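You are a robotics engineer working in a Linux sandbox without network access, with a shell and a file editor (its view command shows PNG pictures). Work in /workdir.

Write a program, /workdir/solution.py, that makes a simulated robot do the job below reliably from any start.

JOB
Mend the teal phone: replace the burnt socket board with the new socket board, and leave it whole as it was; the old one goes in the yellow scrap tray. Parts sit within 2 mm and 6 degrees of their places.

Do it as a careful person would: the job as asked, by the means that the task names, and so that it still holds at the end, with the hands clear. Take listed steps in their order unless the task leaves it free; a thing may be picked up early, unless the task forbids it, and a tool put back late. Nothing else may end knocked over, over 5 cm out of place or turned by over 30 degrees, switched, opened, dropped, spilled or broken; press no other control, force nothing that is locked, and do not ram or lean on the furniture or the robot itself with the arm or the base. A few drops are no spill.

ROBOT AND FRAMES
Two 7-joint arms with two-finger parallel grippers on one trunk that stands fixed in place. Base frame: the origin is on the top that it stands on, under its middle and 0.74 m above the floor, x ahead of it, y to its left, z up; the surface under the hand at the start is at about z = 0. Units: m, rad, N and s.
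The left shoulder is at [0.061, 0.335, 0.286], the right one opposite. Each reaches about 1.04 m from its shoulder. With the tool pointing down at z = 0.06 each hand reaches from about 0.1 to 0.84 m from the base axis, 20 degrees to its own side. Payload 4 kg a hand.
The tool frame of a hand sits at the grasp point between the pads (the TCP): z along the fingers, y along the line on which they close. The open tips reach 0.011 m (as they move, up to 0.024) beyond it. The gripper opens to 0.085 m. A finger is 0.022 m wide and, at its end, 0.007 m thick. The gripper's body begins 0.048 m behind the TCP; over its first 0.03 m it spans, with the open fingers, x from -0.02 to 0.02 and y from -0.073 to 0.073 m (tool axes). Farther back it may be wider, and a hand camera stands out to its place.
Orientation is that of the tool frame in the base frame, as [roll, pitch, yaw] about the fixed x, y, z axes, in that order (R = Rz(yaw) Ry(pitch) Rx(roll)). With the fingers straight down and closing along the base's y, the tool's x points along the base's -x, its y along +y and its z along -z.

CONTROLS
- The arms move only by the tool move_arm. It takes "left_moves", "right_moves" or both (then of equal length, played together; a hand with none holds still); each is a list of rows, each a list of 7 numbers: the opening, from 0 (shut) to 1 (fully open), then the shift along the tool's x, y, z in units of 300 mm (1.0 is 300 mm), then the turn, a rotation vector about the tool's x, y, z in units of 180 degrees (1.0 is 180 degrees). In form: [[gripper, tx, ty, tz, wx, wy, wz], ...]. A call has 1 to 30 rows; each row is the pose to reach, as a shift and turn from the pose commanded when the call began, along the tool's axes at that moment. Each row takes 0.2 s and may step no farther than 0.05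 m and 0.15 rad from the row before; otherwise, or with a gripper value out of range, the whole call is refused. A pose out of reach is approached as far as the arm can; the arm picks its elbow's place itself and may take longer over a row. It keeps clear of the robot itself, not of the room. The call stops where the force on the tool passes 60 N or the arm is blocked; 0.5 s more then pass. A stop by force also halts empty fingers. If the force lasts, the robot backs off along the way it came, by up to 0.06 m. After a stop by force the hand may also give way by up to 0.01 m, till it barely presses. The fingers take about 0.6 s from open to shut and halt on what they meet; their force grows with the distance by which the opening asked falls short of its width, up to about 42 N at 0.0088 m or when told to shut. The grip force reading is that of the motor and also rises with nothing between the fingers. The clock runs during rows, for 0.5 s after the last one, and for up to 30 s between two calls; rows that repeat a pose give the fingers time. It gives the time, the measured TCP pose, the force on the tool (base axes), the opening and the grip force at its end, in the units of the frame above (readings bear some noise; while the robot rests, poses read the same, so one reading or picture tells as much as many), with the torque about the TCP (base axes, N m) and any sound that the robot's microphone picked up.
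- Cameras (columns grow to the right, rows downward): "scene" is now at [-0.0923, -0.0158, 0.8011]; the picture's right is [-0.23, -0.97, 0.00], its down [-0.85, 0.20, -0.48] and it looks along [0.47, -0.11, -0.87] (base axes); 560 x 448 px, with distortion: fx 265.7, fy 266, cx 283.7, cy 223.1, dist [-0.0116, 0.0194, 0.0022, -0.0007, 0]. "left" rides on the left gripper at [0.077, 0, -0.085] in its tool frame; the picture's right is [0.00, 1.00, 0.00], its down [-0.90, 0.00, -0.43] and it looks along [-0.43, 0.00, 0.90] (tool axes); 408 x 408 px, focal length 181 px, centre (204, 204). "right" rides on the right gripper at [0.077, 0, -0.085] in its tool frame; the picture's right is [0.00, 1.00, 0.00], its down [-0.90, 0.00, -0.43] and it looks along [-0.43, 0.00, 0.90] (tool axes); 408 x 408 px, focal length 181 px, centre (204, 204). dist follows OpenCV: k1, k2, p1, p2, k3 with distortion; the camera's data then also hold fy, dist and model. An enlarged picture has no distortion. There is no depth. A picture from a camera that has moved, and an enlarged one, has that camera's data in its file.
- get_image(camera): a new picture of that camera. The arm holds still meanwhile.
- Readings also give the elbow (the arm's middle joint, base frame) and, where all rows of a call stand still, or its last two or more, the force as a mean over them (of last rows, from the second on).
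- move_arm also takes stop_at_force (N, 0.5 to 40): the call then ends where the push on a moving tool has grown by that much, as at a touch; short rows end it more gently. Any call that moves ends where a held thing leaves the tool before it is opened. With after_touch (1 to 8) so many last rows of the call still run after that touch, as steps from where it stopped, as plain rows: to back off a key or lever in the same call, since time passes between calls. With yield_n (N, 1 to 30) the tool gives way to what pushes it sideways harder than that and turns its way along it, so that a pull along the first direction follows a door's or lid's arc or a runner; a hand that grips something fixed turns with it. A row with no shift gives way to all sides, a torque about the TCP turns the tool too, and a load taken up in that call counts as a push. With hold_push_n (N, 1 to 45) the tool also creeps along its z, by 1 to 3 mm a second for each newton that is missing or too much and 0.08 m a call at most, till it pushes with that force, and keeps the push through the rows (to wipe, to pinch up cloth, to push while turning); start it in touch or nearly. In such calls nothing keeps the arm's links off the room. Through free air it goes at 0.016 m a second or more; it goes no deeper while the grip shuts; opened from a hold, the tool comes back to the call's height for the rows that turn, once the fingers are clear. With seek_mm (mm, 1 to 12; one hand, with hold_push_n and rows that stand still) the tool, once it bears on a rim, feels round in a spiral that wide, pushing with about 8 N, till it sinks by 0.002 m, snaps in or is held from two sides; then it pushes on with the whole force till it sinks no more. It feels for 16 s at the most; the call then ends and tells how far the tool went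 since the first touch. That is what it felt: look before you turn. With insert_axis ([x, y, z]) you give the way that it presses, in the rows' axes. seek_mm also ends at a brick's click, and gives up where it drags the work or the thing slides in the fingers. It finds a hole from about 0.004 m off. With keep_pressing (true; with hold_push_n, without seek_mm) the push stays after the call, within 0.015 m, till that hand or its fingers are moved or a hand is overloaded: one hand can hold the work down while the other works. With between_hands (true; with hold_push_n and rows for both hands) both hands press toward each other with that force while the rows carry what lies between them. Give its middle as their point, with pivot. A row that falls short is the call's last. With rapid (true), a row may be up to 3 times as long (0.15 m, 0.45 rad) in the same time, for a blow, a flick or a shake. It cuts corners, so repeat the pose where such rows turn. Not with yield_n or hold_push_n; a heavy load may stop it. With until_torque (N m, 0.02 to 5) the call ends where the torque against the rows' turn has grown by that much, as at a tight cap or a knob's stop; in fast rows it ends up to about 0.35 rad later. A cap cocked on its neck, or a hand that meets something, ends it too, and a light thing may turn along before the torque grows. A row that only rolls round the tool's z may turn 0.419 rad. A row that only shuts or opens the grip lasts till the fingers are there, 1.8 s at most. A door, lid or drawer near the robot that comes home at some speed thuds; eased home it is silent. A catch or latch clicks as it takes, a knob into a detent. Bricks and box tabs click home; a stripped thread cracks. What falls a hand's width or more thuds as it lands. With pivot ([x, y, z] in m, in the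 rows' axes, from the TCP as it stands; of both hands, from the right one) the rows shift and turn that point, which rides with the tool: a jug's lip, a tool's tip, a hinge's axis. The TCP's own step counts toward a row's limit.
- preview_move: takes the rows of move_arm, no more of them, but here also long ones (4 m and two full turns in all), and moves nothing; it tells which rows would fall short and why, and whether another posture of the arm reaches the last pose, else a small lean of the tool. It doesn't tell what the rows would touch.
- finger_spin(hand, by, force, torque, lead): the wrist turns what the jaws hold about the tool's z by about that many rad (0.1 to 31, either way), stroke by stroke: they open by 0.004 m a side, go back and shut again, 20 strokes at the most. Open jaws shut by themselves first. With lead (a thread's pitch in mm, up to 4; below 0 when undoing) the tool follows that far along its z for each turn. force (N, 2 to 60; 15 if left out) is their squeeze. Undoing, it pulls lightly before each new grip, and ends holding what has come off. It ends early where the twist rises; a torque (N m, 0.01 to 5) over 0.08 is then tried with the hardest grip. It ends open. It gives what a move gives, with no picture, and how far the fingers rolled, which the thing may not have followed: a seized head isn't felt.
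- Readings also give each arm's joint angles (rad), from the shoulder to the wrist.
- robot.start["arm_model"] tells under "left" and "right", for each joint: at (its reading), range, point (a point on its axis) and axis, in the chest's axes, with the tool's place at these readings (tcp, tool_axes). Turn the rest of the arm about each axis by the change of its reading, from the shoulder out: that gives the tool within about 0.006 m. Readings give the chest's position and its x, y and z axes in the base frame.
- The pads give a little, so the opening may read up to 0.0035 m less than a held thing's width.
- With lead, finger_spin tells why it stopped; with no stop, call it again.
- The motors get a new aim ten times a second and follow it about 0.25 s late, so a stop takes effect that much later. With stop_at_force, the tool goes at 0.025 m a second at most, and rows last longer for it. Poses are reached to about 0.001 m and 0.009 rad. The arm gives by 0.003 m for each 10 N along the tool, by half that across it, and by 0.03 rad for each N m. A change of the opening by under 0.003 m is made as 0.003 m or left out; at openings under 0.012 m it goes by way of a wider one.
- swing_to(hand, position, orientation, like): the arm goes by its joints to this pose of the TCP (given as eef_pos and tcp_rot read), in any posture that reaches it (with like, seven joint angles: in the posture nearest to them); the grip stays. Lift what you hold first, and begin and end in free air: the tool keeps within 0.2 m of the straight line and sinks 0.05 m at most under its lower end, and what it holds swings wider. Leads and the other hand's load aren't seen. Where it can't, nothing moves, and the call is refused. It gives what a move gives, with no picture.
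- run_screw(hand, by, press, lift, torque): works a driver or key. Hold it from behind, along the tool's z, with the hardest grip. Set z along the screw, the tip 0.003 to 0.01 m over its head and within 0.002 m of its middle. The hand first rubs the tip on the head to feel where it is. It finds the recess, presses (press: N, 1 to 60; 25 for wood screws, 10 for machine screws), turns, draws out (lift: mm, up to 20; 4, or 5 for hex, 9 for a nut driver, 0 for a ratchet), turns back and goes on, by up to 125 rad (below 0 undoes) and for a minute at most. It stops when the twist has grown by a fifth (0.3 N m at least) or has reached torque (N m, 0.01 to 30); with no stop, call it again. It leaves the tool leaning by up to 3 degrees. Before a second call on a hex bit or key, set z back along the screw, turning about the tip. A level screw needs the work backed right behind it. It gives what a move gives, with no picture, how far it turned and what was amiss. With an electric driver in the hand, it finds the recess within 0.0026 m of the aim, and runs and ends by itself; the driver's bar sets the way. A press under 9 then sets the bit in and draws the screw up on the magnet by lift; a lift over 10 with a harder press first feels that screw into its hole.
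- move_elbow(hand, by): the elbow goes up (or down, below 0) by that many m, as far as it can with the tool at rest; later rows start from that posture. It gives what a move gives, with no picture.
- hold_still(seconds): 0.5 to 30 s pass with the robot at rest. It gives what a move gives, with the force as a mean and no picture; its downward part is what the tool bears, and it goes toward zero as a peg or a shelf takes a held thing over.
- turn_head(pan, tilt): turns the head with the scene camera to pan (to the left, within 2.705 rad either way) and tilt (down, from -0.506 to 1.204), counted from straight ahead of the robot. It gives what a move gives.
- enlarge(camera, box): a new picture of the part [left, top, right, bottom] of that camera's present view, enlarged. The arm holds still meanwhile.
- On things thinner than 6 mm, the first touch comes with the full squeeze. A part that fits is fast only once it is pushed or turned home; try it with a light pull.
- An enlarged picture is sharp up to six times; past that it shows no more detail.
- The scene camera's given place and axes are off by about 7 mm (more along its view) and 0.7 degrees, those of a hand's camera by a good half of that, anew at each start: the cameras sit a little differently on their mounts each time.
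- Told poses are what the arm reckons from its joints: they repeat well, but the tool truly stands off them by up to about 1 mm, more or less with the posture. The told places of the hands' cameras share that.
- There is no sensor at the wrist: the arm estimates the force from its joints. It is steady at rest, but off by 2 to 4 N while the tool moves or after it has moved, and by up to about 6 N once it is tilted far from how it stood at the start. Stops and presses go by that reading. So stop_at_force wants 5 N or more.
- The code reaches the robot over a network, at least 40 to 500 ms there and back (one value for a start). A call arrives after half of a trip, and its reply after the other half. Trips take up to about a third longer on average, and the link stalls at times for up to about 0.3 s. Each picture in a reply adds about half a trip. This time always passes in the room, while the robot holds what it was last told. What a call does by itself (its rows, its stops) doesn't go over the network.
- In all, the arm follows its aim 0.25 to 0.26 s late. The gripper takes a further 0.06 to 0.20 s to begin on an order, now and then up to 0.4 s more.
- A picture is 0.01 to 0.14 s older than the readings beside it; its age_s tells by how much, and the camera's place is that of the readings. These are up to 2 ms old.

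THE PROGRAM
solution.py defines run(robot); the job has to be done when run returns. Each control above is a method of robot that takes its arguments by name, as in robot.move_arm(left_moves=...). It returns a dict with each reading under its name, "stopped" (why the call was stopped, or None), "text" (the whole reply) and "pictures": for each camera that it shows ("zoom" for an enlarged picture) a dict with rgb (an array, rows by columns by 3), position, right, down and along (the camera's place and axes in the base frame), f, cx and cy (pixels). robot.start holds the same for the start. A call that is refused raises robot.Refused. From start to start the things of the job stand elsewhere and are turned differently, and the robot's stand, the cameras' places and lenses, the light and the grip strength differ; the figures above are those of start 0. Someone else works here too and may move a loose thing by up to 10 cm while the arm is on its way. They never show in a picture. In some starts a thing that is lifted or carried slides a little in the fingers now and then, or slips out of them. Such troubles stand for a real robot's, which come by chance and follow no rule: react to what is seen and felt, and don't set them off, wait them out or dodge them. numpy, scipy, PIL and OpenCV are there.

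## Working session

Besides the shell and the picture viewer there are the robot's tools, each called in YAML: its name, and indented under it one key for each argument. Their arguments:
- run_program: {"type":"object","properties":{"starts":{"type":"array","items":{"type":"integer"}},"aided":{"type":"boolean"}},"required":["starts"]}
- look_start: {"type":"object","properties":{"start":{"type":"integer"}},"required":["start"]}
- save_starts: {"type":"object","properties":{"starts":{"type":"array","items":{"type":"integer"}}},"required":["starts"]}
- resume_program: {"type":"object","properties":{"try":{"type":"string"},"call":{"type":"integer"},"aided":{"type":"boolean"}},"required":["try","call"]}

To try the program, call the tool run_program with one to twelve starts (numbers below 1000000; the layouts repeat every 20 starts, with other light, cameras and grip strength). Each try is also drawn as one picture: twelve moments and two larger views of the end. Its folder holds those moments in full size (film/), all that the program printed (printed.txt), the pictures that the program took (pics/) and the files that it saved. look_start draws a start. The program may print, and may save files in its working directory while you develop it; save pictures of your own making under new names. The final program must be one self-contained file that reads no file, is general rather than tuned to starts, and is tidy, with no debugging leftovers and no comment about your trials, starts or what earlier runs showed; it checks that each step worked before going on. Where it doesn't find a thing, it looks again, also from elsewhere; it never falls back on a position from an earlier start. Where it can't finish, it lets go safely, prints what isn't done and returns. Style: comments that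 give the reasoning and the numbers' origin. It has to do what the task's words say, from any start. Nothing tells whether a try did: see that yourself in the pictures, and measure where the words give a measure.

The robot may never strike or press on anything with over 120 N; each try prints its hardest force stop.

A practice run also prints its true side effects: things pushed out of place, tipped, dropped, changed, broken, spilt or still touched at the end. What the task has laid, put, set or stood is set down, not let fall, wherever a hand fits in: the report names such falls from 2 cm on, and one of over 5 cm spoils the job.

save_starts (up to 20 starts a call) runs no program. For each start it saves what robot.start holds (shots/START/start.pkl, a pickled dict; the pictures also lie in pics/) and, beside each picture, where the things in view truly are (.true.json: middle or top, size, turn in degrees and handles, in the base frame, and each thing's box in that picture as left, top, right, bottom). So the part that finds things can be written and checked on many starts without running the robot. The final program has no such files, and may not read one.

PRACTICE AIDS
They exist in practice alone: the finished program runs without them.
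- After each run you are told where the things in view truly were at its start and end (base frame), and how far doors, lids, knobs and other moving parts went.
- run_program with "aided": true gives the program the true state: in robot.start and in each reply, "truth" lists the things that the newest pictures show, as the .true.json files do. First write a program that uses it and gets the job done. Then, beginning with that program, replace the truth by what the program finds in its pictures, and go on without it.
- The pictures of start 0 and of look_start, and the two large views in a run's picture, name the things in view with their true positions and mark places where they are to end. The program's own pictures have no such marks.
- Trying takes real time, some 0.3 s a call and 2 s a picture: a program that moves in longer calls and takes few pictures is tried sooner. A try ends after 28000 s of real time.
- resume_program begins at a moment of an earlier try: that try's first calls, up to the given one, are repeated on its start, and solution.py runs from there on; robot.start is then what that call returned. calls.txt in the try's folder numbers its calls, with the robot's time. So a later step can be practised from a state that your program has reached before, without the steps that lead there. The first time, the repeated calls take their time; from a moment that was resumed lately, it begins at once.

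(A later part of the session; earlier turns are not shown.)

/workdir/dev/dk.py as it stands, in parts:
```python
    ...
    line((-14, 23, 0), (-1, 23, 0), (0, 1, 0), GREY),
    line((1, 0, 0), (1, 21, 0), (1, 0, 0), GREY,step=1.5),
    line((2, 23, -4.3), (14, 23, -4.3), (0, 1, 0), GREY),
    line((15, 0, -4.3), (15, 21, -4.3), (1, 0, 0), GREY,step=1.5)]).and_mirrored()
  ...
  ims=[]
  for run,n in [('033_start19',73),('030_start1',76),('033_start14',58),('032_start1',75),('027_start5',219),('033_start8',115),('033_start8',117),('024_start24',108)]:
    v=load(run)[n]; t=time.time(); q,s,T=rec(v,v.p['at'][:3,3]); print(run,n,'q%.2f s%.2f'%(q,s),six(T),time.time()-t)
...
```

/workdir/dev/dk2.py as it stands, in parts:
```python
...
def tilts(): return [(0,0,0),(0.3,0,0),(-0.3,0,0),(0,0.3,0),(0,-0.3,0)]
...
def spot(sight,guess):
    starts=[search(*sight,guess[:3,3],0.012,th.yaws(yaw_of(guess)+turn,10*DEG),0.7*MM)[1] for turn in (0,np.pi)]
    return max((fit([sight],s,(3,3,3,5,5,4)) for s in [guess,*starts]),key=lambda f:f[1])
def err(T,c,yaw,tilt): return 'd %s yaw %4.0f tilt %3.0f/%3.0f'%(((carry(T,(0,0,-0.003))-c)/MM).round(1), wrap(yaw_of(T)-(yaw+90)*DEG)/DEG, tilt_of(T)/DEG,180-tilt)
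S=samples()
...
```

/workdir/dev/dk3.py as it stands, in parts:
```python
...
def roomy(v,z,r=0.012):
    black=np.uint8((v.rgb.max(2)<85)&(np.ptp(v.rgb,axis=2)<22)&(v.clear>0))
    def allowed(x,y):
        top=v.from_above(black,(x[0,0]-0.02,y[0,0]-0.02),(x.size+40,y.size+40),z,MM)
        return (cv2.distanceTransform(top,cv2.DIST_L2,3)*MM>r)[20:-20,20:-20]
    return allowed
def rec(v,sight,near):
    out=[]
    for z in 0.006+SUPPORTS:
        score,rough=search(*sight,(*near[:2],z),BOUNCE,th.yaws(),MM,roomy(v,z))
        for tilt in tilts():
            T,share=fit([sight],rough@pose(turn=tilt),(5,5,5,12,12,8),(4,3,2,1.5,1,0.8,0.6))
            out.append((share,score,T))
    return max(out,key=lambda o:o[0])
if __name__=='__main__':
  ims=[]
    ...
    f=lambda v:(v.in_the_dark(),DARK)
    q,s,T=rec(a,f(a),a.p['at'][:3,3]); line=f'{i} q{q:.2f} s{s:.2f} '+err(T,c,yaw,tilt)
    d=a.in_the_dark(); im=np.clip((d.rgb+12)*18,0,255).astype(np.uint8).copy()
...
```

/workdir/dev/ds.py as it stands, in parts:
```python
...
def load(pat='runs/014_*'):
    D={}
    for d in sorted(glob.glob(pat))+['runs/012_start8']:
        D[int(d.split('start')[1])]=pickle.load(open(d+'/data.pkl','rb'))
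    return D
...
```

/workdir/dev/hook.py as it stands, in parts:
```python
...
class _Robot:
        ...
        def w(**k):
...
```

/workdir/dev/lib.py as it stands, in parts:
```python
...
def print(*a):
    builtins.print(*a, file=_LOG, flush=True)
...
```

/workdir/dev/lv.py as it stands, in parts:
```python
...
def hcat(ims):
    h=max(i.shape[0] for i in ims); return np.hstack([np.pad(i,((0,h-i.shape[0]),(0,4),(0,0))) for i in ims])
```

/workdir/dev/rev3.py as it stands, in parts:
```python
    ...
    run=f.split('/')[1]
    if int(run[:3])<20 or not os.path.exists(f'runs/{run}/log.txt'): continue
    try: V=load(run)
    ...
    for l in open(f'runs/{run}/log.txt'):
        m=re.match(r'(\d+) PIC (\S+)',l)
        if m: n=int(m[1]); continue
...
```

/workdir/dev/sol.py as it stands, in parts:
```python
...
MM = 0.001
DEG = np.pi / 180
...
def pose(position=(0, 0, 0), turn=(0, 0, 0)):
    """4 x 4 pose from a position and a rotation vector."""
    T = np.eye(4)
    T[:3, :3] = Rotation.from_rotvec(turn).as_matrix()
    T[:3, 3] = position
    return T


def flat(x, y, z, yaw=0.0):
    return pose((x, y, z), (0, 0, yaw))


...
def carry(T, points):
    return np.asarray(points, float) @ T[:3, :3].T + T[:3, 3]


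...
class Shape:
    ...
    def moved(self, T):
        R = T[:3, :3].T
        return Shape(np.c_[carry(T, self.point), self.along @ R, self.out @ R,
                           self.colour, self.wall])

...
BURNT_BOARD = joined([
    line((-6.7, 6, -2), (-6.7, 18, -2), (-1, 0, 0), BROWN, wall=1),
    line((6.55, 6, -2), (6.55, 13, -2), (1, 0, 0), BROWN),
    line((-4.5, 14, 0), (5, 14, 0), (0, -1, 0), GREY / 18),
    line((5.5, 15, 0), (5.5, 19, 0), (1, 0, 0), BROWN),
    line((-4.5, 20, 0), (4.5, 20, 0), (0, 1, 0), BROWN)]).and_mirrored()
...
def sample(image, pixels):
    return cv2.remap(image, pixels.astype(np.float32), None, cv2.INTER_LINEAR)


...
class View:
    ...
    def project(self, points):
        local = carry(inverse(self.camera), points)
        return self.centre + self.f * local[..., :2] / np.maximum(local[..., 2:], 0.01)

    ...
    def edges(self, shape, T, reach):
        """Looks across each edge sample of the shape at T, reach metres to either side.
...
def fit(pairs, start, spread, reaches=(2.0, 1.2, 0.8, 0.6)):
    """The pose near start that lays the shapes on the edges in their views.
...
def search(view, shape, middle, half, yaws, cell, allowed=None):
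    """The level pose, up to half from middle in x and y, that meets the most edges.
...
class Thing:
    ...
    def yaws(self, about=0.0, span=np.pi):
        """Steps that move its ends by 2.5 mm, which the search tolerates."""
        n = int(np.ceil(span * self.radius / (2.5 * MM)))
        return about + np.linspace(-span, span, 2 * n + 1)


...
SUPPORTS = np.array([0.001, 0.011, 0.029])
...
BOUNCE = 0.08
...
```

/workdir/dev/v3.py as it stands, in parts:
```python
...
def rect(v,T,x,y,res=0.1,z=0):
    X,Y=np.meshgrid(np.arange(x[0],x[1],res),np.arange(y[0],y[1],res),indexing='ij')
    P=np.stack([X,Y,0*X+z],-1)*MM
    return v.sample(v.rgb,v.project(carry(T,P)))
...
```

View /workdir/pics/a.png

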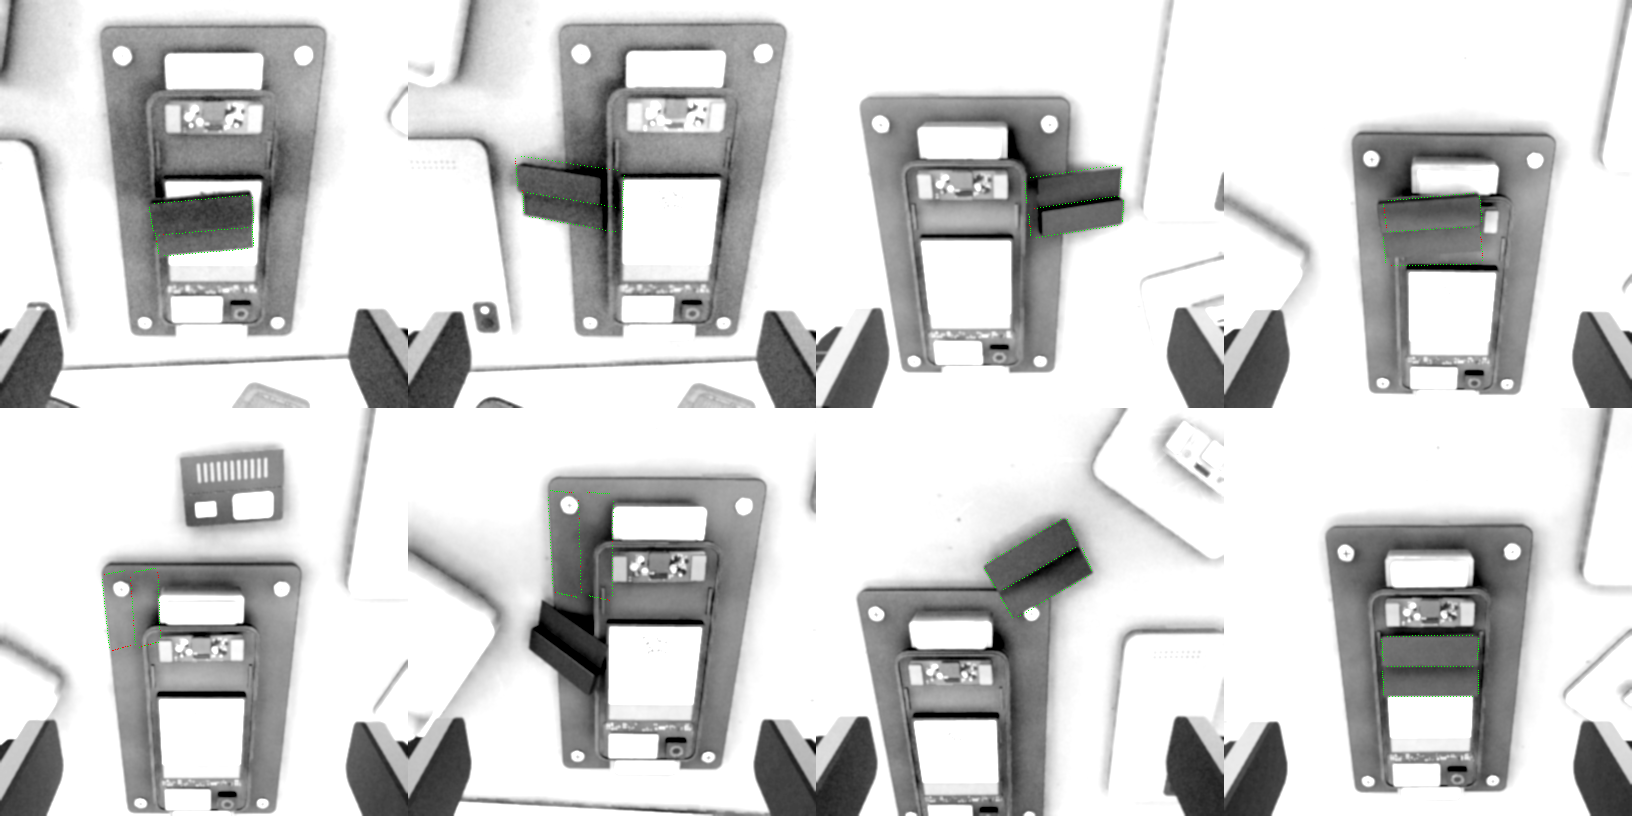

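```bash
cd /workdir; export PYTHONPATH=dev:$PYTHONPATH; cat > dev/dk4.py <<'EOF'
from dk3 import *
for run,n,c,y,t in [('030_start1',76,(0.173,-0.039,0.007),-90,165),('033_start14',58,(0.238,-0.047,0.016),-90,145)]: S.append((run,np.array(c),y,t,load(run)[n],None))
def dark(v,blur,thr):
    view=copy.copy(v)
    g=cv2.GaussianBlur(v.rgb.mean(2),(0,0),blur)
    view.rgb=(np.log((g+5)/85)/thr)[...,None].repeat(3,2)
    view.step=lambda i,o: abs(i-o)-10*np.maximum(i,0)
    return view
def true_fit(sight,c,yaw,tilt):
    out=[]
    for a in np.arange(0,360,30)*DEG:
      for flip in (0,np.pi):
        t=(180-tilt)*DEG
        T0=pose(c,(t*np.cos(a),t*np.sin(a),0))@flat(0,0,0.003,(yaw+90)*DEG+flip)
        T,q=fit([sight],T0,(2,2,2,5,5,4))
        out.append((q,T))
    return max(out,key=lambda o:o[0])
if __name__=='__main__':
  for blur,thr in [(0.7,0.1),(0.7,0.2),(1.2,0.1),(1.2,0.17),(0.7,0.3)]:
    print('blur',blur,'thr',thr)
    for i,(run,c,yaw,tilt,a,b) in enumerate(S):
        sight=(dark(a,blur,thr),DARK)
        q,s,T=rec(a,sight,a.p['at'][:3,3]); line=f' {i} q{q:.2f} s{s:.2f} '+err(T,c,yaw,tilt)
        if tilt>90: q,T=true_fit(sight,c,yaw,tilt); line=f'{line:70s} | true q{q:.2f} '+err(T,c,yaw,tilt)
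        print(line)
EOF
python dev/dk4.py
```

```text
blur 0.7 thr 0.1
 0 q0.77 s0.90 d [ 0.2 -0.7 -1.5] yaw   -1 tilt   3/  0                | true q0.76 d [ 0.1 -0.8 -1.3] yaw   -1 tilt   3/  0
 1 q0.74 s0.75 d [-14.3   8.9  32.9] yaw   -1 tilt  15/ 17             | true q0.83 d [-0.9 -0.1 -0.3] yaw    0 tilt  18/ 17
 2 q0.68 s0.72 d [-7.  -5.7 15. ] yaw    3 tilt   9/ 14                | true q0.85 d [-1.7 -0.   1.4] yaw   -1 tilt  17/ 14
 3 q0.69 s0.72 d [-1.3  0.3  5.2] yaw -172 tilt  27/  0                | true q0.67 d [ 0.5 -0.3 -1.6] yaw    1 tilt   1/  0
 4 q0.54 s0.47 d [ 81.9 -42.2  29.8] yaw   86 tilt   6/180
 5 q0.60 s0.76 d [ 57.4   7.9 -15.2] yaw  110 tilt   6/ 39             | true q0.69 d [-1.3 -0.1  0.3] yaw -179 tilt  39/ 39
 6 q0.84 s0.86 d [-2.2 -0.1  3.3] yaw  178 tilt  14/ 13                | true q0.84 d [-1.9 -0.2  2.5] yaw  179 tilt  12/ 13
 7 q0.89 s0.99 d [ 0.7 -0.1 -2.9] yaw -179 tilt   6/ 20                | true q0.87 d [ 0.2 -0.1 -2.1] yaw -179 tilt   5/ 20
 8 q0.81 s0.95 d [ 0.1 -0.1  1.7] yaw  178 tilt   4/ 15                | true q0.81 d [-0.2  0.1  2.3] yaw  176 tilt   7/ 15
 9 q0.75 s0.87 d [ 0.5 -0.2 -0.4] yaw    3 tilt  40/ 35                | true q0.75 d [ 0.3 -0.3  0.1] yaw    3 tilt  41/ 35
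blur 0.7 thr 0.2
 0 q0.77 s0.69 d [  7.8   1.6 -18.6] yaw   -2 tilt   6/  0             | true q0.75 d [ 0.1 -0.8 -1.3] yaw   -1 tilt   3/  0
 1 q0.84 s0.73 d [-3.2  0.4  3.6] yaw    1 tilt  21/ 17                | true q0.80 d [-0.9 -0.1 -0.3] yaw    0 tilt  18/ 17
 2 q0.86 s0.78 d [-2.  -0.1  1.9] yaw   -2 tilt  18/ 14                | true q0.84 d [-1.7 -0.   1.2] yaw   -1 tilt  17/ 14
 3 q0.58 s0.58 d [ 2.3  1.4 -1.6] yaw  179 tilt  29/  0                | true q0.57 d [ 0.2 -0.2 -1.1] yaw    0 tilt   1/  0
 4 q0.65 s0.45 d [ 82.7 -14.9  33.8] yaw   -6 tilt  15/180
 5 q0.69 s0.73 d [ 2.4 -0.1 -5.6] yaw  173 tilt  30/ 39                | true q0.69 d [-0.5  1.   0.6] yaw  177 tilt  33/ 39
 6 q0.85 s0.84 d [-2.2 -0.1  3.4] yaw  178 tilt  14/ 13                | true q0.84 d [-1.9 -0.2  2.4] yaw  179 tilt  12/ 13
 7 q0.89 s0.98 d [ 0.6 -0.1 -2.9] yaw -179 tilt   6/ 20                | true q0.87 d [ 0.1 -0.1 -2. ] yaw -179 tilt   5/ 20
 8 q0.81 s0.87 d [ 0.1 -0.1  1.7] yaw  178 tilt   4/ 15                | true q0.83 d [-0.1  0.1  2.1] yaw  176 tilt   7/ 15
 9 q0.75 s0.87 d [ 0.5 -0.  -0.6] yaw -176 tilt  10/ 35                | true q0.74 d [ 0.2 -0.2  0.3] yaw    4 tilt  41/ 35
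blur 1.2 thr 0.1
 0 q0.78 s0.90 d [ 0.4 -0.8 -1.9] yaw   -1 tilt   4/  0                | true q0.76 d [ 0.2 -0.8 -1.5] yaw   -1 tilt   4/  0
 1 q0.68 s0.75 d [-14.3   8.8  32.7] yaw   -1 tilt  15/ 17             | true q0.80 d [-0.6 -0.2 -1. ] yaw    0 tilt  18/ 17
 2 q0.69 s0.79 d [-10.5  -8.2  23.7] yaw    3 tilt  11/ 14             | true q0.79 d [-1.4  0.1  0.4] yaw   -1 tilt  17/ 14
 3 q0.66 s0.65 d [ 10.   -1.9 -21.9] yaw  179 tilt   6/  0             | true q0.66 d [ 0.5 -0.4 -1.5] yaw    1 tilt   2/  0
 4 q0.62 s0.61 d [ 93.2 -13.5  12.8] yaw   -1 tilt  19/180
 5 q0.59 s0.77 d [ 56.7   7.9 -14.3] yaw  110 tilt   7/ 39             | true q0.65 d [-0.6  0.6 -0.2] yaw   -0 tilt  39/ 39
 6 q0.82 s0.87 d [-2.4 -0.2  4.2] yaw  178 tilt  16/ 13                | true q0.81 d [-1.9 -0.1  2.5] yaw  179 tilt  13/ 13
 7 q0.92 s0.99 d [ 0.4  0.  -2.6] yaw -180 tilt   5/ 20                | true q0.91 d [ 0.3  0.  -2.4] yaw  180 tilt   5/ 20
 8 q0.78 s0.97 d [-0.1  0.   2. ] yaw  177 tilt   5/ 15                | true q0.78 d [-0.4 -0.4  2.7] yaw -179 tilt   7/ 15
 9 q0.70 s0.78 d [ 0.5  0.2 -0.4] yaw  178 tilt   8/ 35                | true q0.75 d [ 0.7 -0.  -0.7] yaw    2 tilt  39/ 35
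blur 1.2 thr 0.17
 0 q0.74 s0.81 d [ 0.4 -0.8 -1.8] yaw   -1 tilt   4/  0                | true q0.75 d [ 0.1 -0.8 -1.5] yaw   -1 tilt   4/  0
 1 q0.82 s0.75 d [-3.   0.3  2.9] yaw    1 tilt  21/ 17                | true q0.78 d [-0.6 -0.2 -0.8] yaw    0 tilt  18/ 17
 2 q0.81 s0.81 d [-1.7 -0.   1.1] yaw   -2 tilt  17/ 14                | true q0.80 d [-1.5  0.1  0.5] yaw   -1 tilt  17/ 14
 3 q0.36 s0.59 d [ 20.5  14.5 -35.3] yaw   82 tilt   9/  0             | true q0.57 d [ 0.3 -0.3 -1.1] yaw    0 tilt   1/  0
 4 q0.55 s0.53 d [ 82.2 -14.9  34. ] yaw   -6 tilt  15/180
 5 q0.66 s0.75 d [ 4.7 -0.4 -9.9] yaw  175 tilt  31/ 39                | true q0.65 d [-0.3  1.   0.1] yaw  177 tilt  34/ 39
 6 q0.82 s0.87 d [-2.5 -0.2  4.3] yaw  178 tilt  16/ 13                | true q0.81 d [-1.9 -0.2  2.3] yaw  179 tilt  12/ 13
 7 q0.91 s0.99 d [ 0.3  0.  -2.4] yaw  180 tilt   5/ 20                | true q0.91 d [ 0.3  0.  -2.4] yaw -180 tilt   5/ 20
 8 q0.84 s0.67 d [-0.4 -0.2  2.7] yaw    2 tilt  36/ 15                | true q0.78 d [-0.4 -0.3  2.7] yaw -179 tilt   7/ 15
 9 q0.71 s0.77 d [-0.7 -0.2  2.3] yaw    5 tilt  40/ 35                | true q0.74 d [ 0.7 -0.  -0.8] yaw    2 tilt  39/ 35
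blur 0.7 thr 0.3
 0 q0.68 s0.69 d [-1.3 -0.9 -0.6] yaw   -1 tilt   3/  0                | true q0.73 d [ 0.  -0.8 -1.2] yaw   -1 tilt   3/  0
 1 q0.83 s0.66 d [-3.1  0.4  3.5] yaw    1 tilt  21/ 17                | true q0.78 d [-0.9 -0.1 -0.3] yaw    0 tilt  18/ 17
 2 q0.85 s0.70 d [-1.9 -0.1  1.7] yaw   -2 tilt  17/ 14                | true q0.83 d [-1.7 -0.   1.2] yaw   -1 tilt  17/ 14
 3 q0.54 s0.49 d [ 2.   0.4 -0.2] yaw -173 tilt  33/  0                | true q0.51 d [ 0.4  0.9 -0.3] yaw -179 tilt   4/  0
 4 q0.51 s0.38 d [ 83.3 -15.   32.7] yaw   -6 tilt  14/180
 5 q0.69 s0.68 d [ 0.3  0.9 -0.8] yaw  176 tilt  33/ 39                | true q0.70 d [-0.5  1.   0.5] yaw  177 tilt  34/ 39
 6 q0.82 s0.71 d [-2.1 -0.2  3.1] yaw  178 tilt  14/ 13                | true q0.81 d [-1.6 -0.3  1.6] yaw  179 tilt  10/ 13
 7 q0.88 s0.88 d [ 0.5 -0.1 -2.7] yaw -179 tilt   6/ 20                | true q0.87 d [ 0.1 -0.1 -2. ] yaw -179 tilt   5/ 20
 8 q0.81 s0.53 d [-0.1 -0.3  2.6] yaw    0 tilt  39/ 15                | true q0.82 d [0.  0.1 1.8] yaw  176 tilt   7/ 15
 9 q0.74 s0.83 d [ 0.7 -0.1 -1.1] yaw -178 tilt   8/ 35                | true q0.69 d [ 0.2 -0.2  0.5] yaw    4 tilt  41/ 35
```

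```bash
cd /workdir; export PYTHONPATH=dev:$PYTHONPATH; cat > dev/dk5.py <<'EOF'
from dk4 import *
# residuals per model line at the old model's pose, on clean close-ups
ims=[]
for run in ['027_start5','028_start1','032_start2','031_start8','032_start1']:
    V=load(run); n=None; got=0; under=False
    for l in open(f'runs/{run}/log.txt'):
        m=re.match(r'(\d+) PIC',l)
        if m: n=int(m[1])
        if 'RECOG loudspeaker 1' in l: under=True
        m=re.match(r'\s+fit settle\S* q([\d.]+) \[([^\]]*)\]',l)
        if m and under and not got and float(m[1])>0.9:
            p=np.array(m[2].split(),float); T=pose(p[:3]*MM,p[3:]*DEG); got=1
            d=dark(V[n],0.7,0.15); pts,pix,nor,off,h,sc=d.edges(DARK,T,2.5*MM)
            out=[]
            for name,m in [('-x',pts[:,0]<-0.0149),('mid',abs(pts[:,0]-0.001)<1e-5),('+x',pts[:,0]>0.0149),('ythick',(abs(pts[:,1])>0.0229)&(pts[:,0]<0)),('ythin',(abs(pts[:,1])>0.0229)&(pts[:,0]>0))]:
                out.append(f'{name} {np.nanmedian(off[m])/sc/MM:.1f} h{np.nanmedian(h[m]):.1f}')
            print(run,p.round(1),out)
            v=V[n]; im=rect(v,T,(-22,22),(-28,28),0,7,1.0).astype(np.float32); ims.append(np.clip((np.log(im+5)-np.log(20))/(np.log(130)-np.log(20))*255,0,255).astype(np.uint8))
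cv2.imwrite('pics/a.png',hcat(ims))
EOF
python dev/dk5.py
```

```text
027_start5 [309.2 161.2   5.8  -0.    0.   -0. ] ['-x -0.1 h2.2', 'mid -0.9 h0.9', '+x -0.1 h4.9', 'ythick -0.1 h3.5', 'ythin -0.2 h4.8']
028_start1 [222.7 -39.9  33.    0.    0.    0.2] ['-x -0.7 h7.1', 'mid -0.1 h1.2', '+x -0.1 h0.3', 'ythick 0.8 h1.1', 'ythin 0.4 h2.1']
032_start2 [209.8  14.1   6.8   0.    0.    0.3] ['-x -0.0 h2.7', 'mid -1.6 h0.8', '+x -0.1 h4.8', 'ythick -0.2 h4.4', 'ythin -0.2 h4.7']Traceback (most recent call last):
  File "/workdir/dev/dk5.py", line 5, in <module>
    V=load(run); n=None; got=0; under=False
  File "/workdir/dev/lv.py", line 8, in load
    for p in pickle.load(open(f'runs/{run}/views.pkl','rb')):
                         ~~~~^^^^^^^^^^^^^^^^^^^^^^^^^^^^^^
FileNotFoundError: [Errno 2] No such file or directory: 'runs/031_start8/views.pkl'
```

View /workdir/pics/a.png

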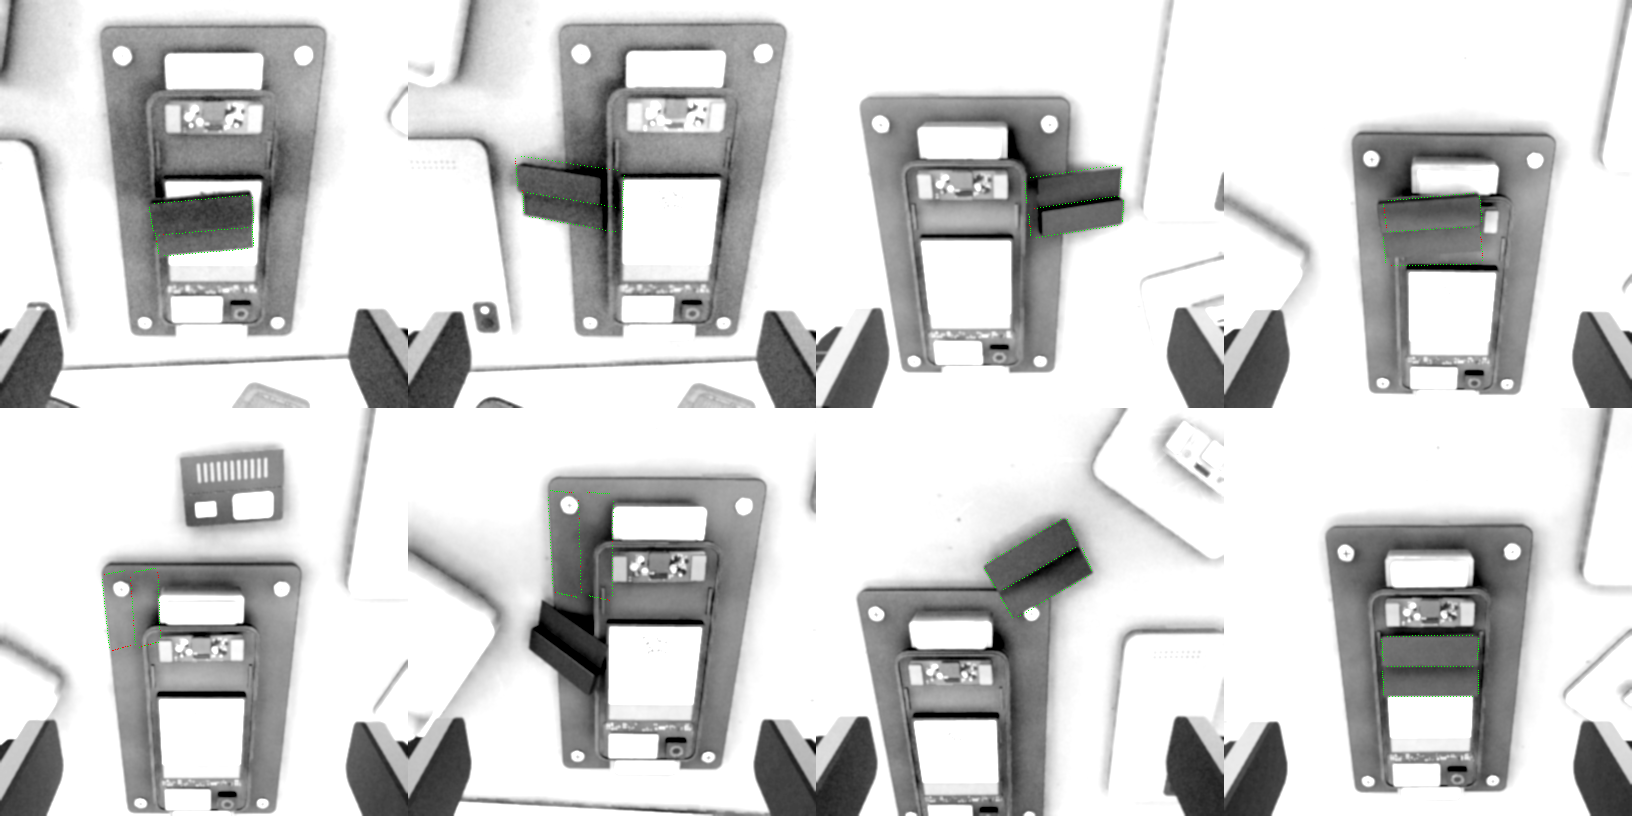

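```bash
cd /workdir; export PYTHONPATH=dev:$PYTHONPATH; sed -i 's/line((1, 0, 0), (1, 21, 0)/line((-0.2, 0, 0), (-0.2, 21, 0)/; s/line((2, 23, -4.3)/line((1, 23, -4.3)/' dev/dk.py; sed -i 's/for blur,thr in \[.*/for blur,thr in [(0.7,0.12),(0.7,0.17),(0.01,0.17),(0.01,0.25)]:/' dev/dk4.py; python dev/dk4.py
```

```text
blur 0.7 thr 0.12
 0 q0.80 s0.86 d [ 0.2 -0.7 -1.4] yaw   -1 tilt   3/  0                | true q0.80 d [ 0.  -0.8 -1.2] yaw   -1 tilt   3/  0
 1 q0.83 s0.76 d [-6.8  4.4 14.9] yaw   -1 tilt  15/ 17                | true q0.88 d [-0.8 -0.2 -0.4] yaw    0 tilt  18/ 17
 2 q0.82 s0.76 d [-0.4  0.3 -0.7] yaw   -0 tilt  16/ 14                | true q0.81 d [ 0.1  0.5 -1.8] yaw   -0 tilt  15/ 14
 3 q0.61 s0.70 d [-0.1  0.1 -2.7] yaw -180 tilt  11/  0                | true q0.65 d [ 0.5 -0.3 -1.8] yaw    0 tilt   1/  0
 4 q0.58 s0.45 d [ 81.4 -41.4  32.6] yaw   85 tilt  10/180
 5 q0.56 s0.74 d [ 61.9   7.5 -20.6] yaw  110 tilt   2/ 39             | true q0.83 d [-0.1  0.5 -0.7] yaw    0 tilt  39/ 39
 6 q0.81 s0.92 d [-1.7 -0.3  1.5] yaw -177 tilt  16/ 13                | true q0.92 d [-1.3 -0.1  0.8] yaw   -1 tilt  15/ 13
 7 q0.83 s0.66 d [ 1.4 -0.2 -3.8] yaw   -0 tilt  23/ 20                | true q0.84 d [-0.4 -0.4 -0.9] yaw    3 tilt  22/ 20
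 8 q0.85 s0.94 d [-0.7 -0.8  3.5] yaw -179 tilt  25/ 15                | true q0.96 d [ 1.1 -0.2 -0.1] yaw   -1 tilt  23/ 15
 9 q0.74 s0.85 d [ 0.8 -0.1 -1.6] yaw -179 tilt  21/ 35                | true q0.82 d [ 0.7 -0.  -2.6] yaw    0 tilt  48/ 35
blur 0.7 thr 0.17
 0 q0.79 s0.77 d [ 0.1 -0.8 -1.4] yaw   -1 tilt   3/  0                | true q0.80 d [ 0.  -0.8 -1.2] yaw   -1 tilt   3/  0
 1 q0.85 s0.77 d [ 1.3  0.6 -8.5] yaw  179 tilt  17/ 17                | true q0.88 d [-0.8 -0.1 -0.4] yaw    0 tilt  18/ 17
 2 q0.80 s0.80 d [-1.   0.1  0.5] yaw   -0 tilt  16/ 14                | true q0.80 d [ 0.1  0.5 -1.7] yaw   -0 tilt  15/ 14
 3 q0.59 s0.61 d [-0.6  0.1 -2.8] yaw  180 tilt  15/  0                | true q0.65 d [ 0.5 -0.3 -1.8] yaw    0 tilt   2/  0
 4 q0.56 s0.39 d [ 81.4 -41.4  32.6] yaw   85 tilt   9/180
 5 q0.55 s0.68 d [ 62.2   7.5 -20.8] yaw  110 tilt   3/ 39             | true q0.85 d [-0.4  0.5 -0.3] yaw    0 tilt  39/ 39
 6 q0.76 s0.87 d [-1.1 -0.9  0.4] yaw -179 tilt  13/ 13                | true q0.93 d [-1.3 -0.1  1. ] yaw   -1 tilt  16/ 13
 7 q0.82 s0.95 d [ 3.5  0.1 -8. ] yaw -178 tilt  30/ 20                | true q0.85 d [ 0.4 -0.1 -2.1] yaw   -0 tilt  21/ 20
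 8 q0.81 s0.88 d [0.5 0.4 0.3] yaw  178 tilt  20/ 15                   | true q0.96 d [ 1.1 -0.2 -0.1] yaw   -1 tilt  23/ 15
 9 q0.74 s0.79 d [ 0.7 -0.1 -1.5] yaw -179 tilt  21/ 35                | true q0.75 d [ 0.6 -0.  -2.4] yaw    1 tilt  47/ 35
blur 0.01 thr 0.17
 0 q0.79 s0.79 d [ 0.1 -0.7 -1.3] yaw   -1 tilt   3/  0                | true q0.79 d [-0.  -0.7 -1.1] yaw   -1 tilt   3/  0
 1 q0.85 s0.79 d [ 1.5  0.6 -8.9] yaw  179 tilt  16/ 17                | true q0.85 d [-0.9 -0.1 -0.1] yaw    0 tilt  18/ 17
 2 q0.78 s0.79 d [-0.1  0.4 -1.3] yaw   -0 tilt  15/ 14                | true q0.79 d [-0.2  0.4 -1.2] yaw   -0 tilt  15/ 14
 3 q0.60 s0.63 d [-3.   0.5  8.3] yaw  171 tilt  44/  0                | true q0.63 d [ 0.4 -0.3 -1.7] yaw    0 tilt   1/  0
 4 q0.57 s0.53 d [ 58.4 -50.3   4.4] yaw  -92 tilt  12/180
 5 q0.57 s0.67 d [ 58.8   7.8 -16.9] yaw  110 tilt   4/ 39             | true q0.82 d [-0.1  0.5 -0.6] yaw    0 tilt  39/ 39
 6 q0.79 s0.87 d [-1.7 -0.3  1.5] yaw -177 tilt  17/ 13                | true q0.94 d [-1.2 -0.2  0.7] yaw   -0 tilt  15/ 13
 7 q0.81 s0.63 d [ 3.7  0.1 -8.4] yaw -179 tilt  30/ 20                | true q0.85 d [ 0.1 -0.1 -1.6] yaw    0 tilt  21/ 20
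 8 q0.87 s0.92 d [-0.7 -0.8  3.7] yaw -179 tilt  26/ 15                | true q0.96 d [ 1.1 -0.2 -0.2] yaw   -1 tilt  22/ 15
 9 q0.73 s0.79 d [ 0.7 -0.1 -1.3] yaw -179 tilt  22/ 35                | true q0.84 d [ 0.6 -0.1 -2.3] yaw    1 tilt  48/ 35
blur 0.01 thr 0.25
 0 q0.78 s0.69 d [ 0.  -0.7 -1.2] yaw   -1 tilt   3/  0                | true q0.78 d [-0.  -0.7 -1.1] yaw   -1 tilt   3/  0
 1 q0.82 s0.72 d [ 1.5  0.6 -8.9] yaw  179 tilt  16/ 17                | true q0.85 d [-1.  -0.1 -0. ] yaw    0 tilt  18/ 17
 2 q0.81 s0.74 d [ 0.4  0.6 -2.5] yaw   -0 tilt  15/ 14                | true q0.78 d [-0.2  0.4 -1.2] yaw   -0 tilt  15/ 14
 3 q0.52 s0.55 d [ 1.1  1.9 -0.5] yaw -176 tilt  39/  0                | true q0.50 d [-2.2  0.6  4. ] yaw   -0 tilt   3/  0
 4 q0.51 s0.34 d [ 77.3 -41.9  30.9] yaw   83 tilt  17/180
 5 q0.57 s0.72 d [  8.1  -1.3 -13.9] yaw  170 tilt  24/ 39             | true q0.82 d [-0.2  0.5 -0.5] yaw    0 tilt  39/ 39
 6 q0.76 s0.78 d [-1.1 -0.9  0.4] yaw -179 tilt  14/ 13                | true q0.93 d [-1.2 -0.1  0.7] yaw   -0 tilt  16/ 13
 7 q0.80 s0.61 d [ 3.7  0.  -8.3] yaw  176 tilt  31/ 20                | true q0.83 d [ 0.1 -0.1 -1.6] yaw    0 tilt  22/ 20
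 8 q0.83 s0.83 d [-0.5 -0.8  3.1] yaw -179 tilt  25/ 15                | true q0.96 d [ 1.1 -0.2 -0.2] yaw   -1 tilt  22/ 15
 9 q0.72 s0.73 d [ 0.7 -0.1 -1.3] yaw -179 tilt  22/ 35                | true q0.82 d [ 0.5 -0.1 -2.2] yaw    1 tilt  48/ 35
```

```bash
cd /workdir; export PYTHONPATH=dev:$PYTHONPATH; cat > dev/dk6.py <<'EOF'
from dk4 import *
import time
def rec2(v,sight,near,mags,spread,reaches):
    out=[]
    for z in 0.006+SUPPORTS:
        score,rough=search(*sight,(*near[:2],z),BOUNCE,th.yaws(),MM,roomy(v,z))
        for turn in (0,np.pi):
          for tilt in itertools.product(mags,mags,[0]):
            T,share=fit([sight],rough@flat(0,0,0,turn)@pose(turn=tilt),spread,reaches)
            out.append((share,score,T))
    return max(out,key=lambda o:o[0])
for blur,thr,mags,spread,reaches in [(0.7,0.15,(0,-0.3,0.3),(5,5,5,12,12,8),(4,3,2,1.5,1,0.8,0.6)),(0.7,0.15,(0,-0.4,0.4),(3,3,3,8,8,8),(3,2,1.5,1,0.8,0.6)),(0.01,0.2,(0,-0.3,0.3),(5,5,3,8,8,8),(3,2,1.5,1,0.8,0.6))]:
    print('blur',blur,'thr',thr,mags,spread,reaches); t=time.time()
    for i,(run,c,yaw,tilt,a,b) in enumerate(S):
        sight=(dark(a,blur,thr),DARK)
        q,s,T=rec2(a,sight,a.p['at'][:3,3],mags,spread,reaches); line=f' {i} q{q:.2f} s{s:.2f} '+err(T,c,yaw,tilt)
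        if b is not None and tilt>90: T,q=spot((dark(b,blur,thr),DARK),T); line=f'{line:70s} | q{q:.2f} '+err(T,c,yaw,tilt)
        print(line)
    print((time.time()-t)/len(S))
EOF
python dev/dk6.py
```

```text
blur 0.7 thr 0.15 (0, -0.3, 0.3) (5, 5, 5, 12, 12, 8) (4, 3, 2, 1.5, 1, 0.8, 0.6)
 0 q0.79 s0.80 d [ 0.2 -0.8 -1.4] yaw   -1 tilt   3/  0                | q0.91 d [ 0.8 -0.6 -1.2] yaw   -1 tilt   2/  0
 1 q0.87 s0.76 d [-0.9 -0.1 -0.3] yaw    0 tilt  18/ 17                | q0.85 d [-0.  -0.3 -0.8] yaw    0 tilt  18/ 17
 2 q0.80 s0.82 d [-1.   0.1  0.6] yaw   -0 tilt  16/ 14                | q0.83 d [ 0.3  0.3 -1. ] yaw   -0 tilt  15/ 14
 3 q0.71 s0.65 d [-0.9 -0.1  0.1] yaw    1 tilt   4/  0                | q0.92 d [-0.1 -0.4 -0. ] yaw    0 tilt   1/  0
 4 q0.55 s0.41 d [ 81.5 -41.4  32.5] yaw   85 tilt   9/180
 5 q0.57 s0.70 d [ 65.9   7.3 -18.2] yaw  115 tilt  31/ 39             | q0.52 d [ 55.9   6.7 -24.1] yaw  -70 tilt   6/ 39
 6 q0.94 s0.94 d [-1.3 -0.1  1.1] yaw   -1 tilt  16/ 13                | q0.94 d [-0.7 -0.5  0.3] yaw   -0 tilt  15/ 13
 7 q0.84 s0.64 d [ 1.2 -0.2 -3.5] yaw    0 tilt  23/ 20
 8 q0.96 s0.90 d [ 1.1 -0.1 -0.2] yaw   -1 tilt  23/ 15
 9 q0.76 s0.81 d [ 1.4  0.1 -2.2] yaw    4 tilt  26/ 35
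0.8460891008377075
blur 0.7 thr 0.15 (0, -0.4, 0.4) (3, 3, 3, 8, 8, 8) (3, 2, 1.5, 1, 0.8, 0.6)
 0 q0.80 s0.80 d [ 0.2 -0.8 -1.5] yaw   -1 tilt   3/  0                | q0.91 d [ 0.8 -0.6 -1.2] yaw   -0 tilt   2/  0
 1 q0.80 s0.76 d [-4.6  2.   8.1] yaw    0 tilt  18/ 17                | q0.83 d [-5.9  1.6  9.5] yaw    0 tilt  18/ 17
 2 q0.73 s0.82 d [-1.8 -1.4  2.4] yaw  177 tilt  29/ 14                | q0.82 d [-0.8  0.3  0.7] yaw   -1 tilt  17/ 14
 3 q0.67 s0.65 d [-0.7 -0.1 -0.4] yaw    1 tilt   4/  0                | q0.92 d [-0.1 -0.4 -0. ] yaw    0 tilt   1/  0
 4 q0.57 s0.41 d [ 80.5 -42.4  29.8] yaw  -95 tilt  14/180
 5 q0.56 s0.70 d [ 56.4   8.1 -15. ] yaw  -70 tilt  22/ 39             | q0.53 d [ 56.5   7.6 -14.5] yaw  -70 tilt  22/ 39
 6 q0.93 s0.89 d [-1.2 -0.1  0.5] yaw   -0 tilt  16/ 13                | q0.93 d [-0.7 -0.5  0.3] yaw   -0 tilt  15/ 13
 7 q0.82 s0.98 d [ 0.2 -0.2 -1.8] yaw    1 tilt  22/ 20
 8 q0.97 s0.90 d [ 1.1 -0.2 -0.2] yaw   -1 tilt  23/ 15
 9 q0.76 s0.90 d [ 1.1  0.1 -1.5] yaw    5 tilt  26/ 35
0.7844581604003906
blur 0.01 thr 0.2 (0, -0.3, 0.3) (5, 5, 3, 8, 8, 8) (3, 2, 1.5, 1, 0.8, 0.6)
 0 q0.80 s0.74 d [ 0.1 -0.7 -1.3] yaw   -1 tilt   3/  0                | q0.90 d [ 0.8 -0.6 -1.1] yaw   -0 tilt   1/  0
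 1 q0.85 s0.76 d [ 1.3  0.6 -8.6] yaw  179 tilt  16/ 17                | q0.72 d [ 2.   0.9 -6.8] yaw  179 tilt  17/ 17
 2 q0.81 s0.77 d [ 0.6  0.7 -3. ] yaw    0 tilt  14/ 14                | q0.79 d [-1.   0.3  1.1] yaw   -1 tilt  17/ 14
 3 q0.78 s0.60 d [-3.6  0.6  5.6] yaw    1 tilt   1/  0                | q0.83 d [-1.8 -0.1  2.8] yaw    0 tilt   2/  0
 4 q0.54 s0.38 d [ 81.3 -41.   33.8] yaw   86 tilt   5/180
 5 q0.60 s0.69 d [ 1.2  0.3 -6.2] yaw  171 tilt  29/ 39                | q0.62 d [ 1.1  0.3 -5.5] yaw  174 tilt  34/ 39
 6 q0.96 s0.84 d [-1.2 -0.1  0.7] yaw   -0 tilt  17/ 13                | q0.94 d [-0.7 -0.5  0.3] yaw   -0 tilt  15/ 13
 7 q0.86 s0.91 d [ 0.3 -0.2 -2.1] yaw    1 tilt  23/ 20
 8 q0.96 s0.84 d [ 1.2 -0.2 -0.3] yaw   -1 tilt  22/ 15
 9 q0.75 s0.77 d [ 2.4  0.3 -6.4] yaw    2 tilt  16/ 35
0.7667978286743165
```

```bash
cd /workdir; export PYTHONPATH=dev:$PYTHONPATH; cat > dev/dk7.py <<'EOF'
from dk4 import *
import time
def rec3(v,sight,near,m):
    out=[]
    cands=[(z,(0,0,0)) for z in 0.006+SUPPORTS]+[(0.02,t) for t in [(m,0,0),(-m,0,0),(0,m,0),(0,-m,0)]]
    for z,t in cands:
        sh=sight[1].moved(pose(turn=t)); sh.point[:,2]=np.round(sh.point[:,2]/0.002)*0.002
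        score,rough=search(sight[0],sh,(*near[:2],z),BOUNCE,th.yaws(),MM,roomy(v,z,0.010))
        rough=rough@pose(turn=t)
        for turn in (0,np.pi):
          for tilt in tilts():
            T,share=fit([sight],rough@flat(0,0,0,turn)@pose(turn=tilt),(5,5,5,12,12,8),(4,3,2,1.5,1,0.8,0.6))
            out.append((share,score,T))
    return max(out,key=lambda o:o[0])
for m in (0.5,0.62):
    t=time.time()
    for i,(run,c,yaw,tilt,a,b) in enumerate(S):
        sight=(dark(a,0.7,0.15),DARK)
        q,s,T=rec3(a,sight,a.p['at'][:3,3],m); line=f' {i} q{q:.2f} s{s:.2f} '+err(T,c,yaw,tilt)
        if b is not None and tilt>90: T,q=spot((dark(b,0.7,0.15),DARK),T); line=f'{line:70s} | q{q:.2f} '+err(T,c,yaw,tilt)
        print(line)
    print((time.time()-t)/len(S))
EOF
python dev/dk7.py
```

```text
 0 q0.79 s0.80 d [ 0.1 -0.8 -1.4] yaw   -1 tilt   3/  0                | q0.91 d [ 0.8 -0.6 -1.2] yaw   -0 tilt   2/  0
 1 q0.88 s0.83 d [-1.  -0.1  0.1] yaw    0 tilt  18/ 17                | q0.85 d [-0.1 -0.3 -0.8] yaw    1 tilt  18/ 17
 2 q0.82 s0.80 d [ 0.6  0.7 -3. ] yaw    0 tilt  14/ 14                | q0.79 d [-1.   0.3  1. ] yaw   -1 tilt  17/ 14
 3 q0.82 s0.65 d [-3.8  0.6  6. ] yaw    1 tilt   0/  0                | q0.88 d [-2.3  0.   3.7] yaw    0 tilt   3/  0
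 4 q0.64 s0.68 d [ 83.3 -13.4  32.6] yaw  178 tilt  31/180
 5 q0.87 s0.72 d [-2.4  2.   4.9] yaw   -2 tilt  38/ 39                | q0.88 d [-3.   2.6  6.6] yaw   -2 tilt  38/ 39
 6 q0.94 s0.94 d [-1.3 -0.1  1.1] yaw   -1 tilt  16/ 13                | q0.94 d [-0.7 -0.5  0.3] yaw   -0 tilt  15/ 13
 7 q0.85 s0.81 d [ 1.  -0.2 -3.2] yaw    0 tilt  24/ 20
 8 q0.96 s0.90 d [ 1.1 -0.2 -0.2] yaw   -1 tilt  23/ 15
 9 q0.78 s0.90 d [ 0.7 -0.  -2.8] yaw    0 tilt  48/ 35
2.234314036369324
 0 q0.79 s0.80 d [ 0.1 -0.8 -1.4] yaw   -1 tilt   3/  0                | q0.91 d [ 0.8 -0.6 -1.2] yaw   -0 tilt   2/  0
 1 q0.87 s0.76 d [-0.9 -0.1 -0.3] yaw    0 tilt  18/ 17                | q0.85 d [-0.  -0.3 -0.8] yaw    0 tilt  18/ 17
 2 q0.82 s0.80 d [ 0.6  0.7 -3. ] yaw    0 tilt  14/ 14                | q0.79 d [-1.   0.3  1. ] yaw   -1 tilt  17/ 14
 3 q0.82 s0.65 d [-3.8  0.6  6. ] yaw    1 tilt   0/  0                | q0.88 d [-2.3  0.   3.7] yaw    0 tilt   3/  0
 4 q0.69 s0.67 d [ 83.3 -13.4  32.7] yaw  178 tilt  31/180
 5 q0.85 s0.69 d [-0.4  0.5 -0.2] yaw    0 tilt  39/ 39                | q0.74 d [-1.2  0.9  1.5] yaw    0 tilt  39/ 39
 6 q0.94 s0.94 d [-1.3 -0.1  1.1] yaw   -1 tilt  16/ 13                | q0.94 d [-0.7 -0.5  0.3] yaw   -0 tilt  15/ 13
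 7 q0.84 s0.64 d [ 1.2 -0.2 -3.5] yaw    0 tilt  23/ 20
 8 q0.96 s0.90 d [ 1.1 -0.2 -0.2] yaw   -1 tilt  23/ 15
 9 q0.83 s0.86 d [ 0.8  0.  -3. ] yaw    0 tilt  48/ 35
2.4301095008850098
```

```bash
cd /workdir; export PYTHONPATH=dev:$PYTHONPATH; cat > dev/br.py <<'EOF'
from lv import *
import glob,re,os
for f in sorted(glob.glob('runs/02[34]*/log.txt')+glob.glob('runs/033*/log.txt')):
    run=f.split('/')[1]
    if not os.path.exists(f'runs/{run}/views.pkl'): continue
    V=load(run); vs=[v for v in V.values() if v.p['phone'] is not None and v.p['who'].startswith('spot')]
    best=None
    for v in vs:
        T=v.p['phone']@flat(-0.051,0,-0.003)
        if np.linalg.norm(v.p['at'][:2,3]-T[:2,3])<0.004:
            q=fit([(v,BURNT_BOARD)],T,(1,1,1,1,1,1))
            if best is None or q[1]>best[0]: best=q[1],q[0],v
    if best is None or best[0]<0.7: continue
    q,T,v=best
    g=np.array([(x,y,-1) for x in np.arange(-6,6,.5) for y in np.arange(-19,19,.5)])*MM
    c=sample(v.rgb,v.project(carry(T,g))[None])[0]; r=c[:,2]/c[:,0]
    g=np.array([(x,y,-8.3) for x in np.arange(-72,-64,.5) for y in np.arange(-14,14,.5)])*MM
    p=sample(v.rgb,v.project(carry(v.p['phone'],g))[None])[0]
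    t=[w for w in V.values() if w.p['who'].startswith('scrap')]
    s=''
    if t:
        im=t[0].rgb; m=cv2.erode(np.uint8((im[...,0]>im[...,2]+30)&(im[...,1]>0.65*im[...,0])),np.ones((5,5),np.uint8))>0; s=np.percentile(im[m][:,2]/im[m][:,0],[50,90,97])
    print(run,'board B/R',np.percentile(r,[0,1,10,50]),'R-B',np.percentile(c[:,0]-c[:,2],[50,99]).round(),'pad',np.percentile(p[:,2]/p[:,0],[50,100]),'tray',s)
EOF
python dev/br.py
```

```text
023_start20 board B/R [0.55 0.59 0.63 0.7 ] R-B [21. 35.] pad [0.25 0.29] tray [0.23 0.29 0.32]
023_start21 board B/R [0.54 0.58 0.62 0.71] R-B [19. 32.] pad [0.23 0.28] tray [0.24 0.31 0.34]
023_start22 board B/R [0.54 0.59 0.62 0.7 ] R-B [21. 34.] pad [0.23 0.27] tray [0.22 0.31 0.33]
023_start23 board B/R [0.56 0.57 0.63 0.71] R-B [19. 31.] pad [0.24 0.28] tray [0.25 0.32 0.35]
024_start24 board B/R [0.58 0.59 0.63 0.72] R-B [18. 30.] pad [0.24 0.27] tray [0.24 0.29 0.32]
024_start25 board B/R [0.5  0.55 0.59 0.69] R-B [22. 35.] pad [0.23 0.27] tray [0.21 0.28 0.3 ]
024_start26 board B/R [0.53 0.57 0.61 0.69] R-B [21. 33.] pad [0.23 0.27] tray [0.24 0.29 0.31]
024_start27 board B/R [0.55 0.58 0.63 0.7 ] R-B [19. 34.] pad [0.23 0.27] tray [0.23 0.29 0.32]
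024_start28 board B/R [0.55 0.61 0.65 0.74] R-B [17. 31.] pad [0.25 0.28] tray [0.23 0.32 0.35]
024_start29 board B/R [0.51 0.56 0.61 0.7 ] R-B [22. 37.] pad [0.23 0.28] tray [0.23 0.3  0.34]
024_start30 board B/R [0.54 0.57 0.61 0.7 ] R-B [22. 39.] pad [0.23 0.26] tray [0.21 0.27 0.3 ]
024_start31 board B/R [0.54 0.58 0.62 0.7 ] R-B [18. 31.] pad [0.23 0.26] tray [0.26 0.31 0.35]
024_start32 board B/R [0.57 0.59 0.62 0.72] R-B [18. 32.] pad [0.25 0.27] tray [0.25 0.3  0.32]
024_start33 board B/R [0.52 0.57 0.61 0.69] R-B [19. 32.] pad [0.22 0.26] tray [0.24 0.32 0.36]
024_start34 board B/R [0.49 0.58 0.61 0.7 ] R-B [21. 34.] pad [0.23 0.26] tray [0.21 0.28 0.31]
024_start35 board B/R [0.54 0.57 0.62 0.7 ] R-B [18. 30.] pad [0.24 0.28] tray [0.24 0.29 0.32]
033_start12 board B/R [0.58 0.6  0.64 0.72] R-B [16. 30.] pad [0.24 0.27] tray 
033_start14 board B/R [0.54 0.55 0.6  0.69] R-B [26. 43.] pad [0.23 0.26] tray [0.21 0.28 0.31]
033_start3 board B/R [0.54 0.58 0.62 0.72] R-B [19. 31.] pad [0.23 0.26] tray [0.24 0.3  0.34]
033_start8 board B/R [0.55 0.61 0.66 0.74] R-B [15. 28.] pad [0.26 0.3 ] tray 
033_start9 board B/R [0.55 0.57 0.62 0.7 ] R-B [20. 36.] pad [0.23 0.26] tray [0.24 0.3  0.32]
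```

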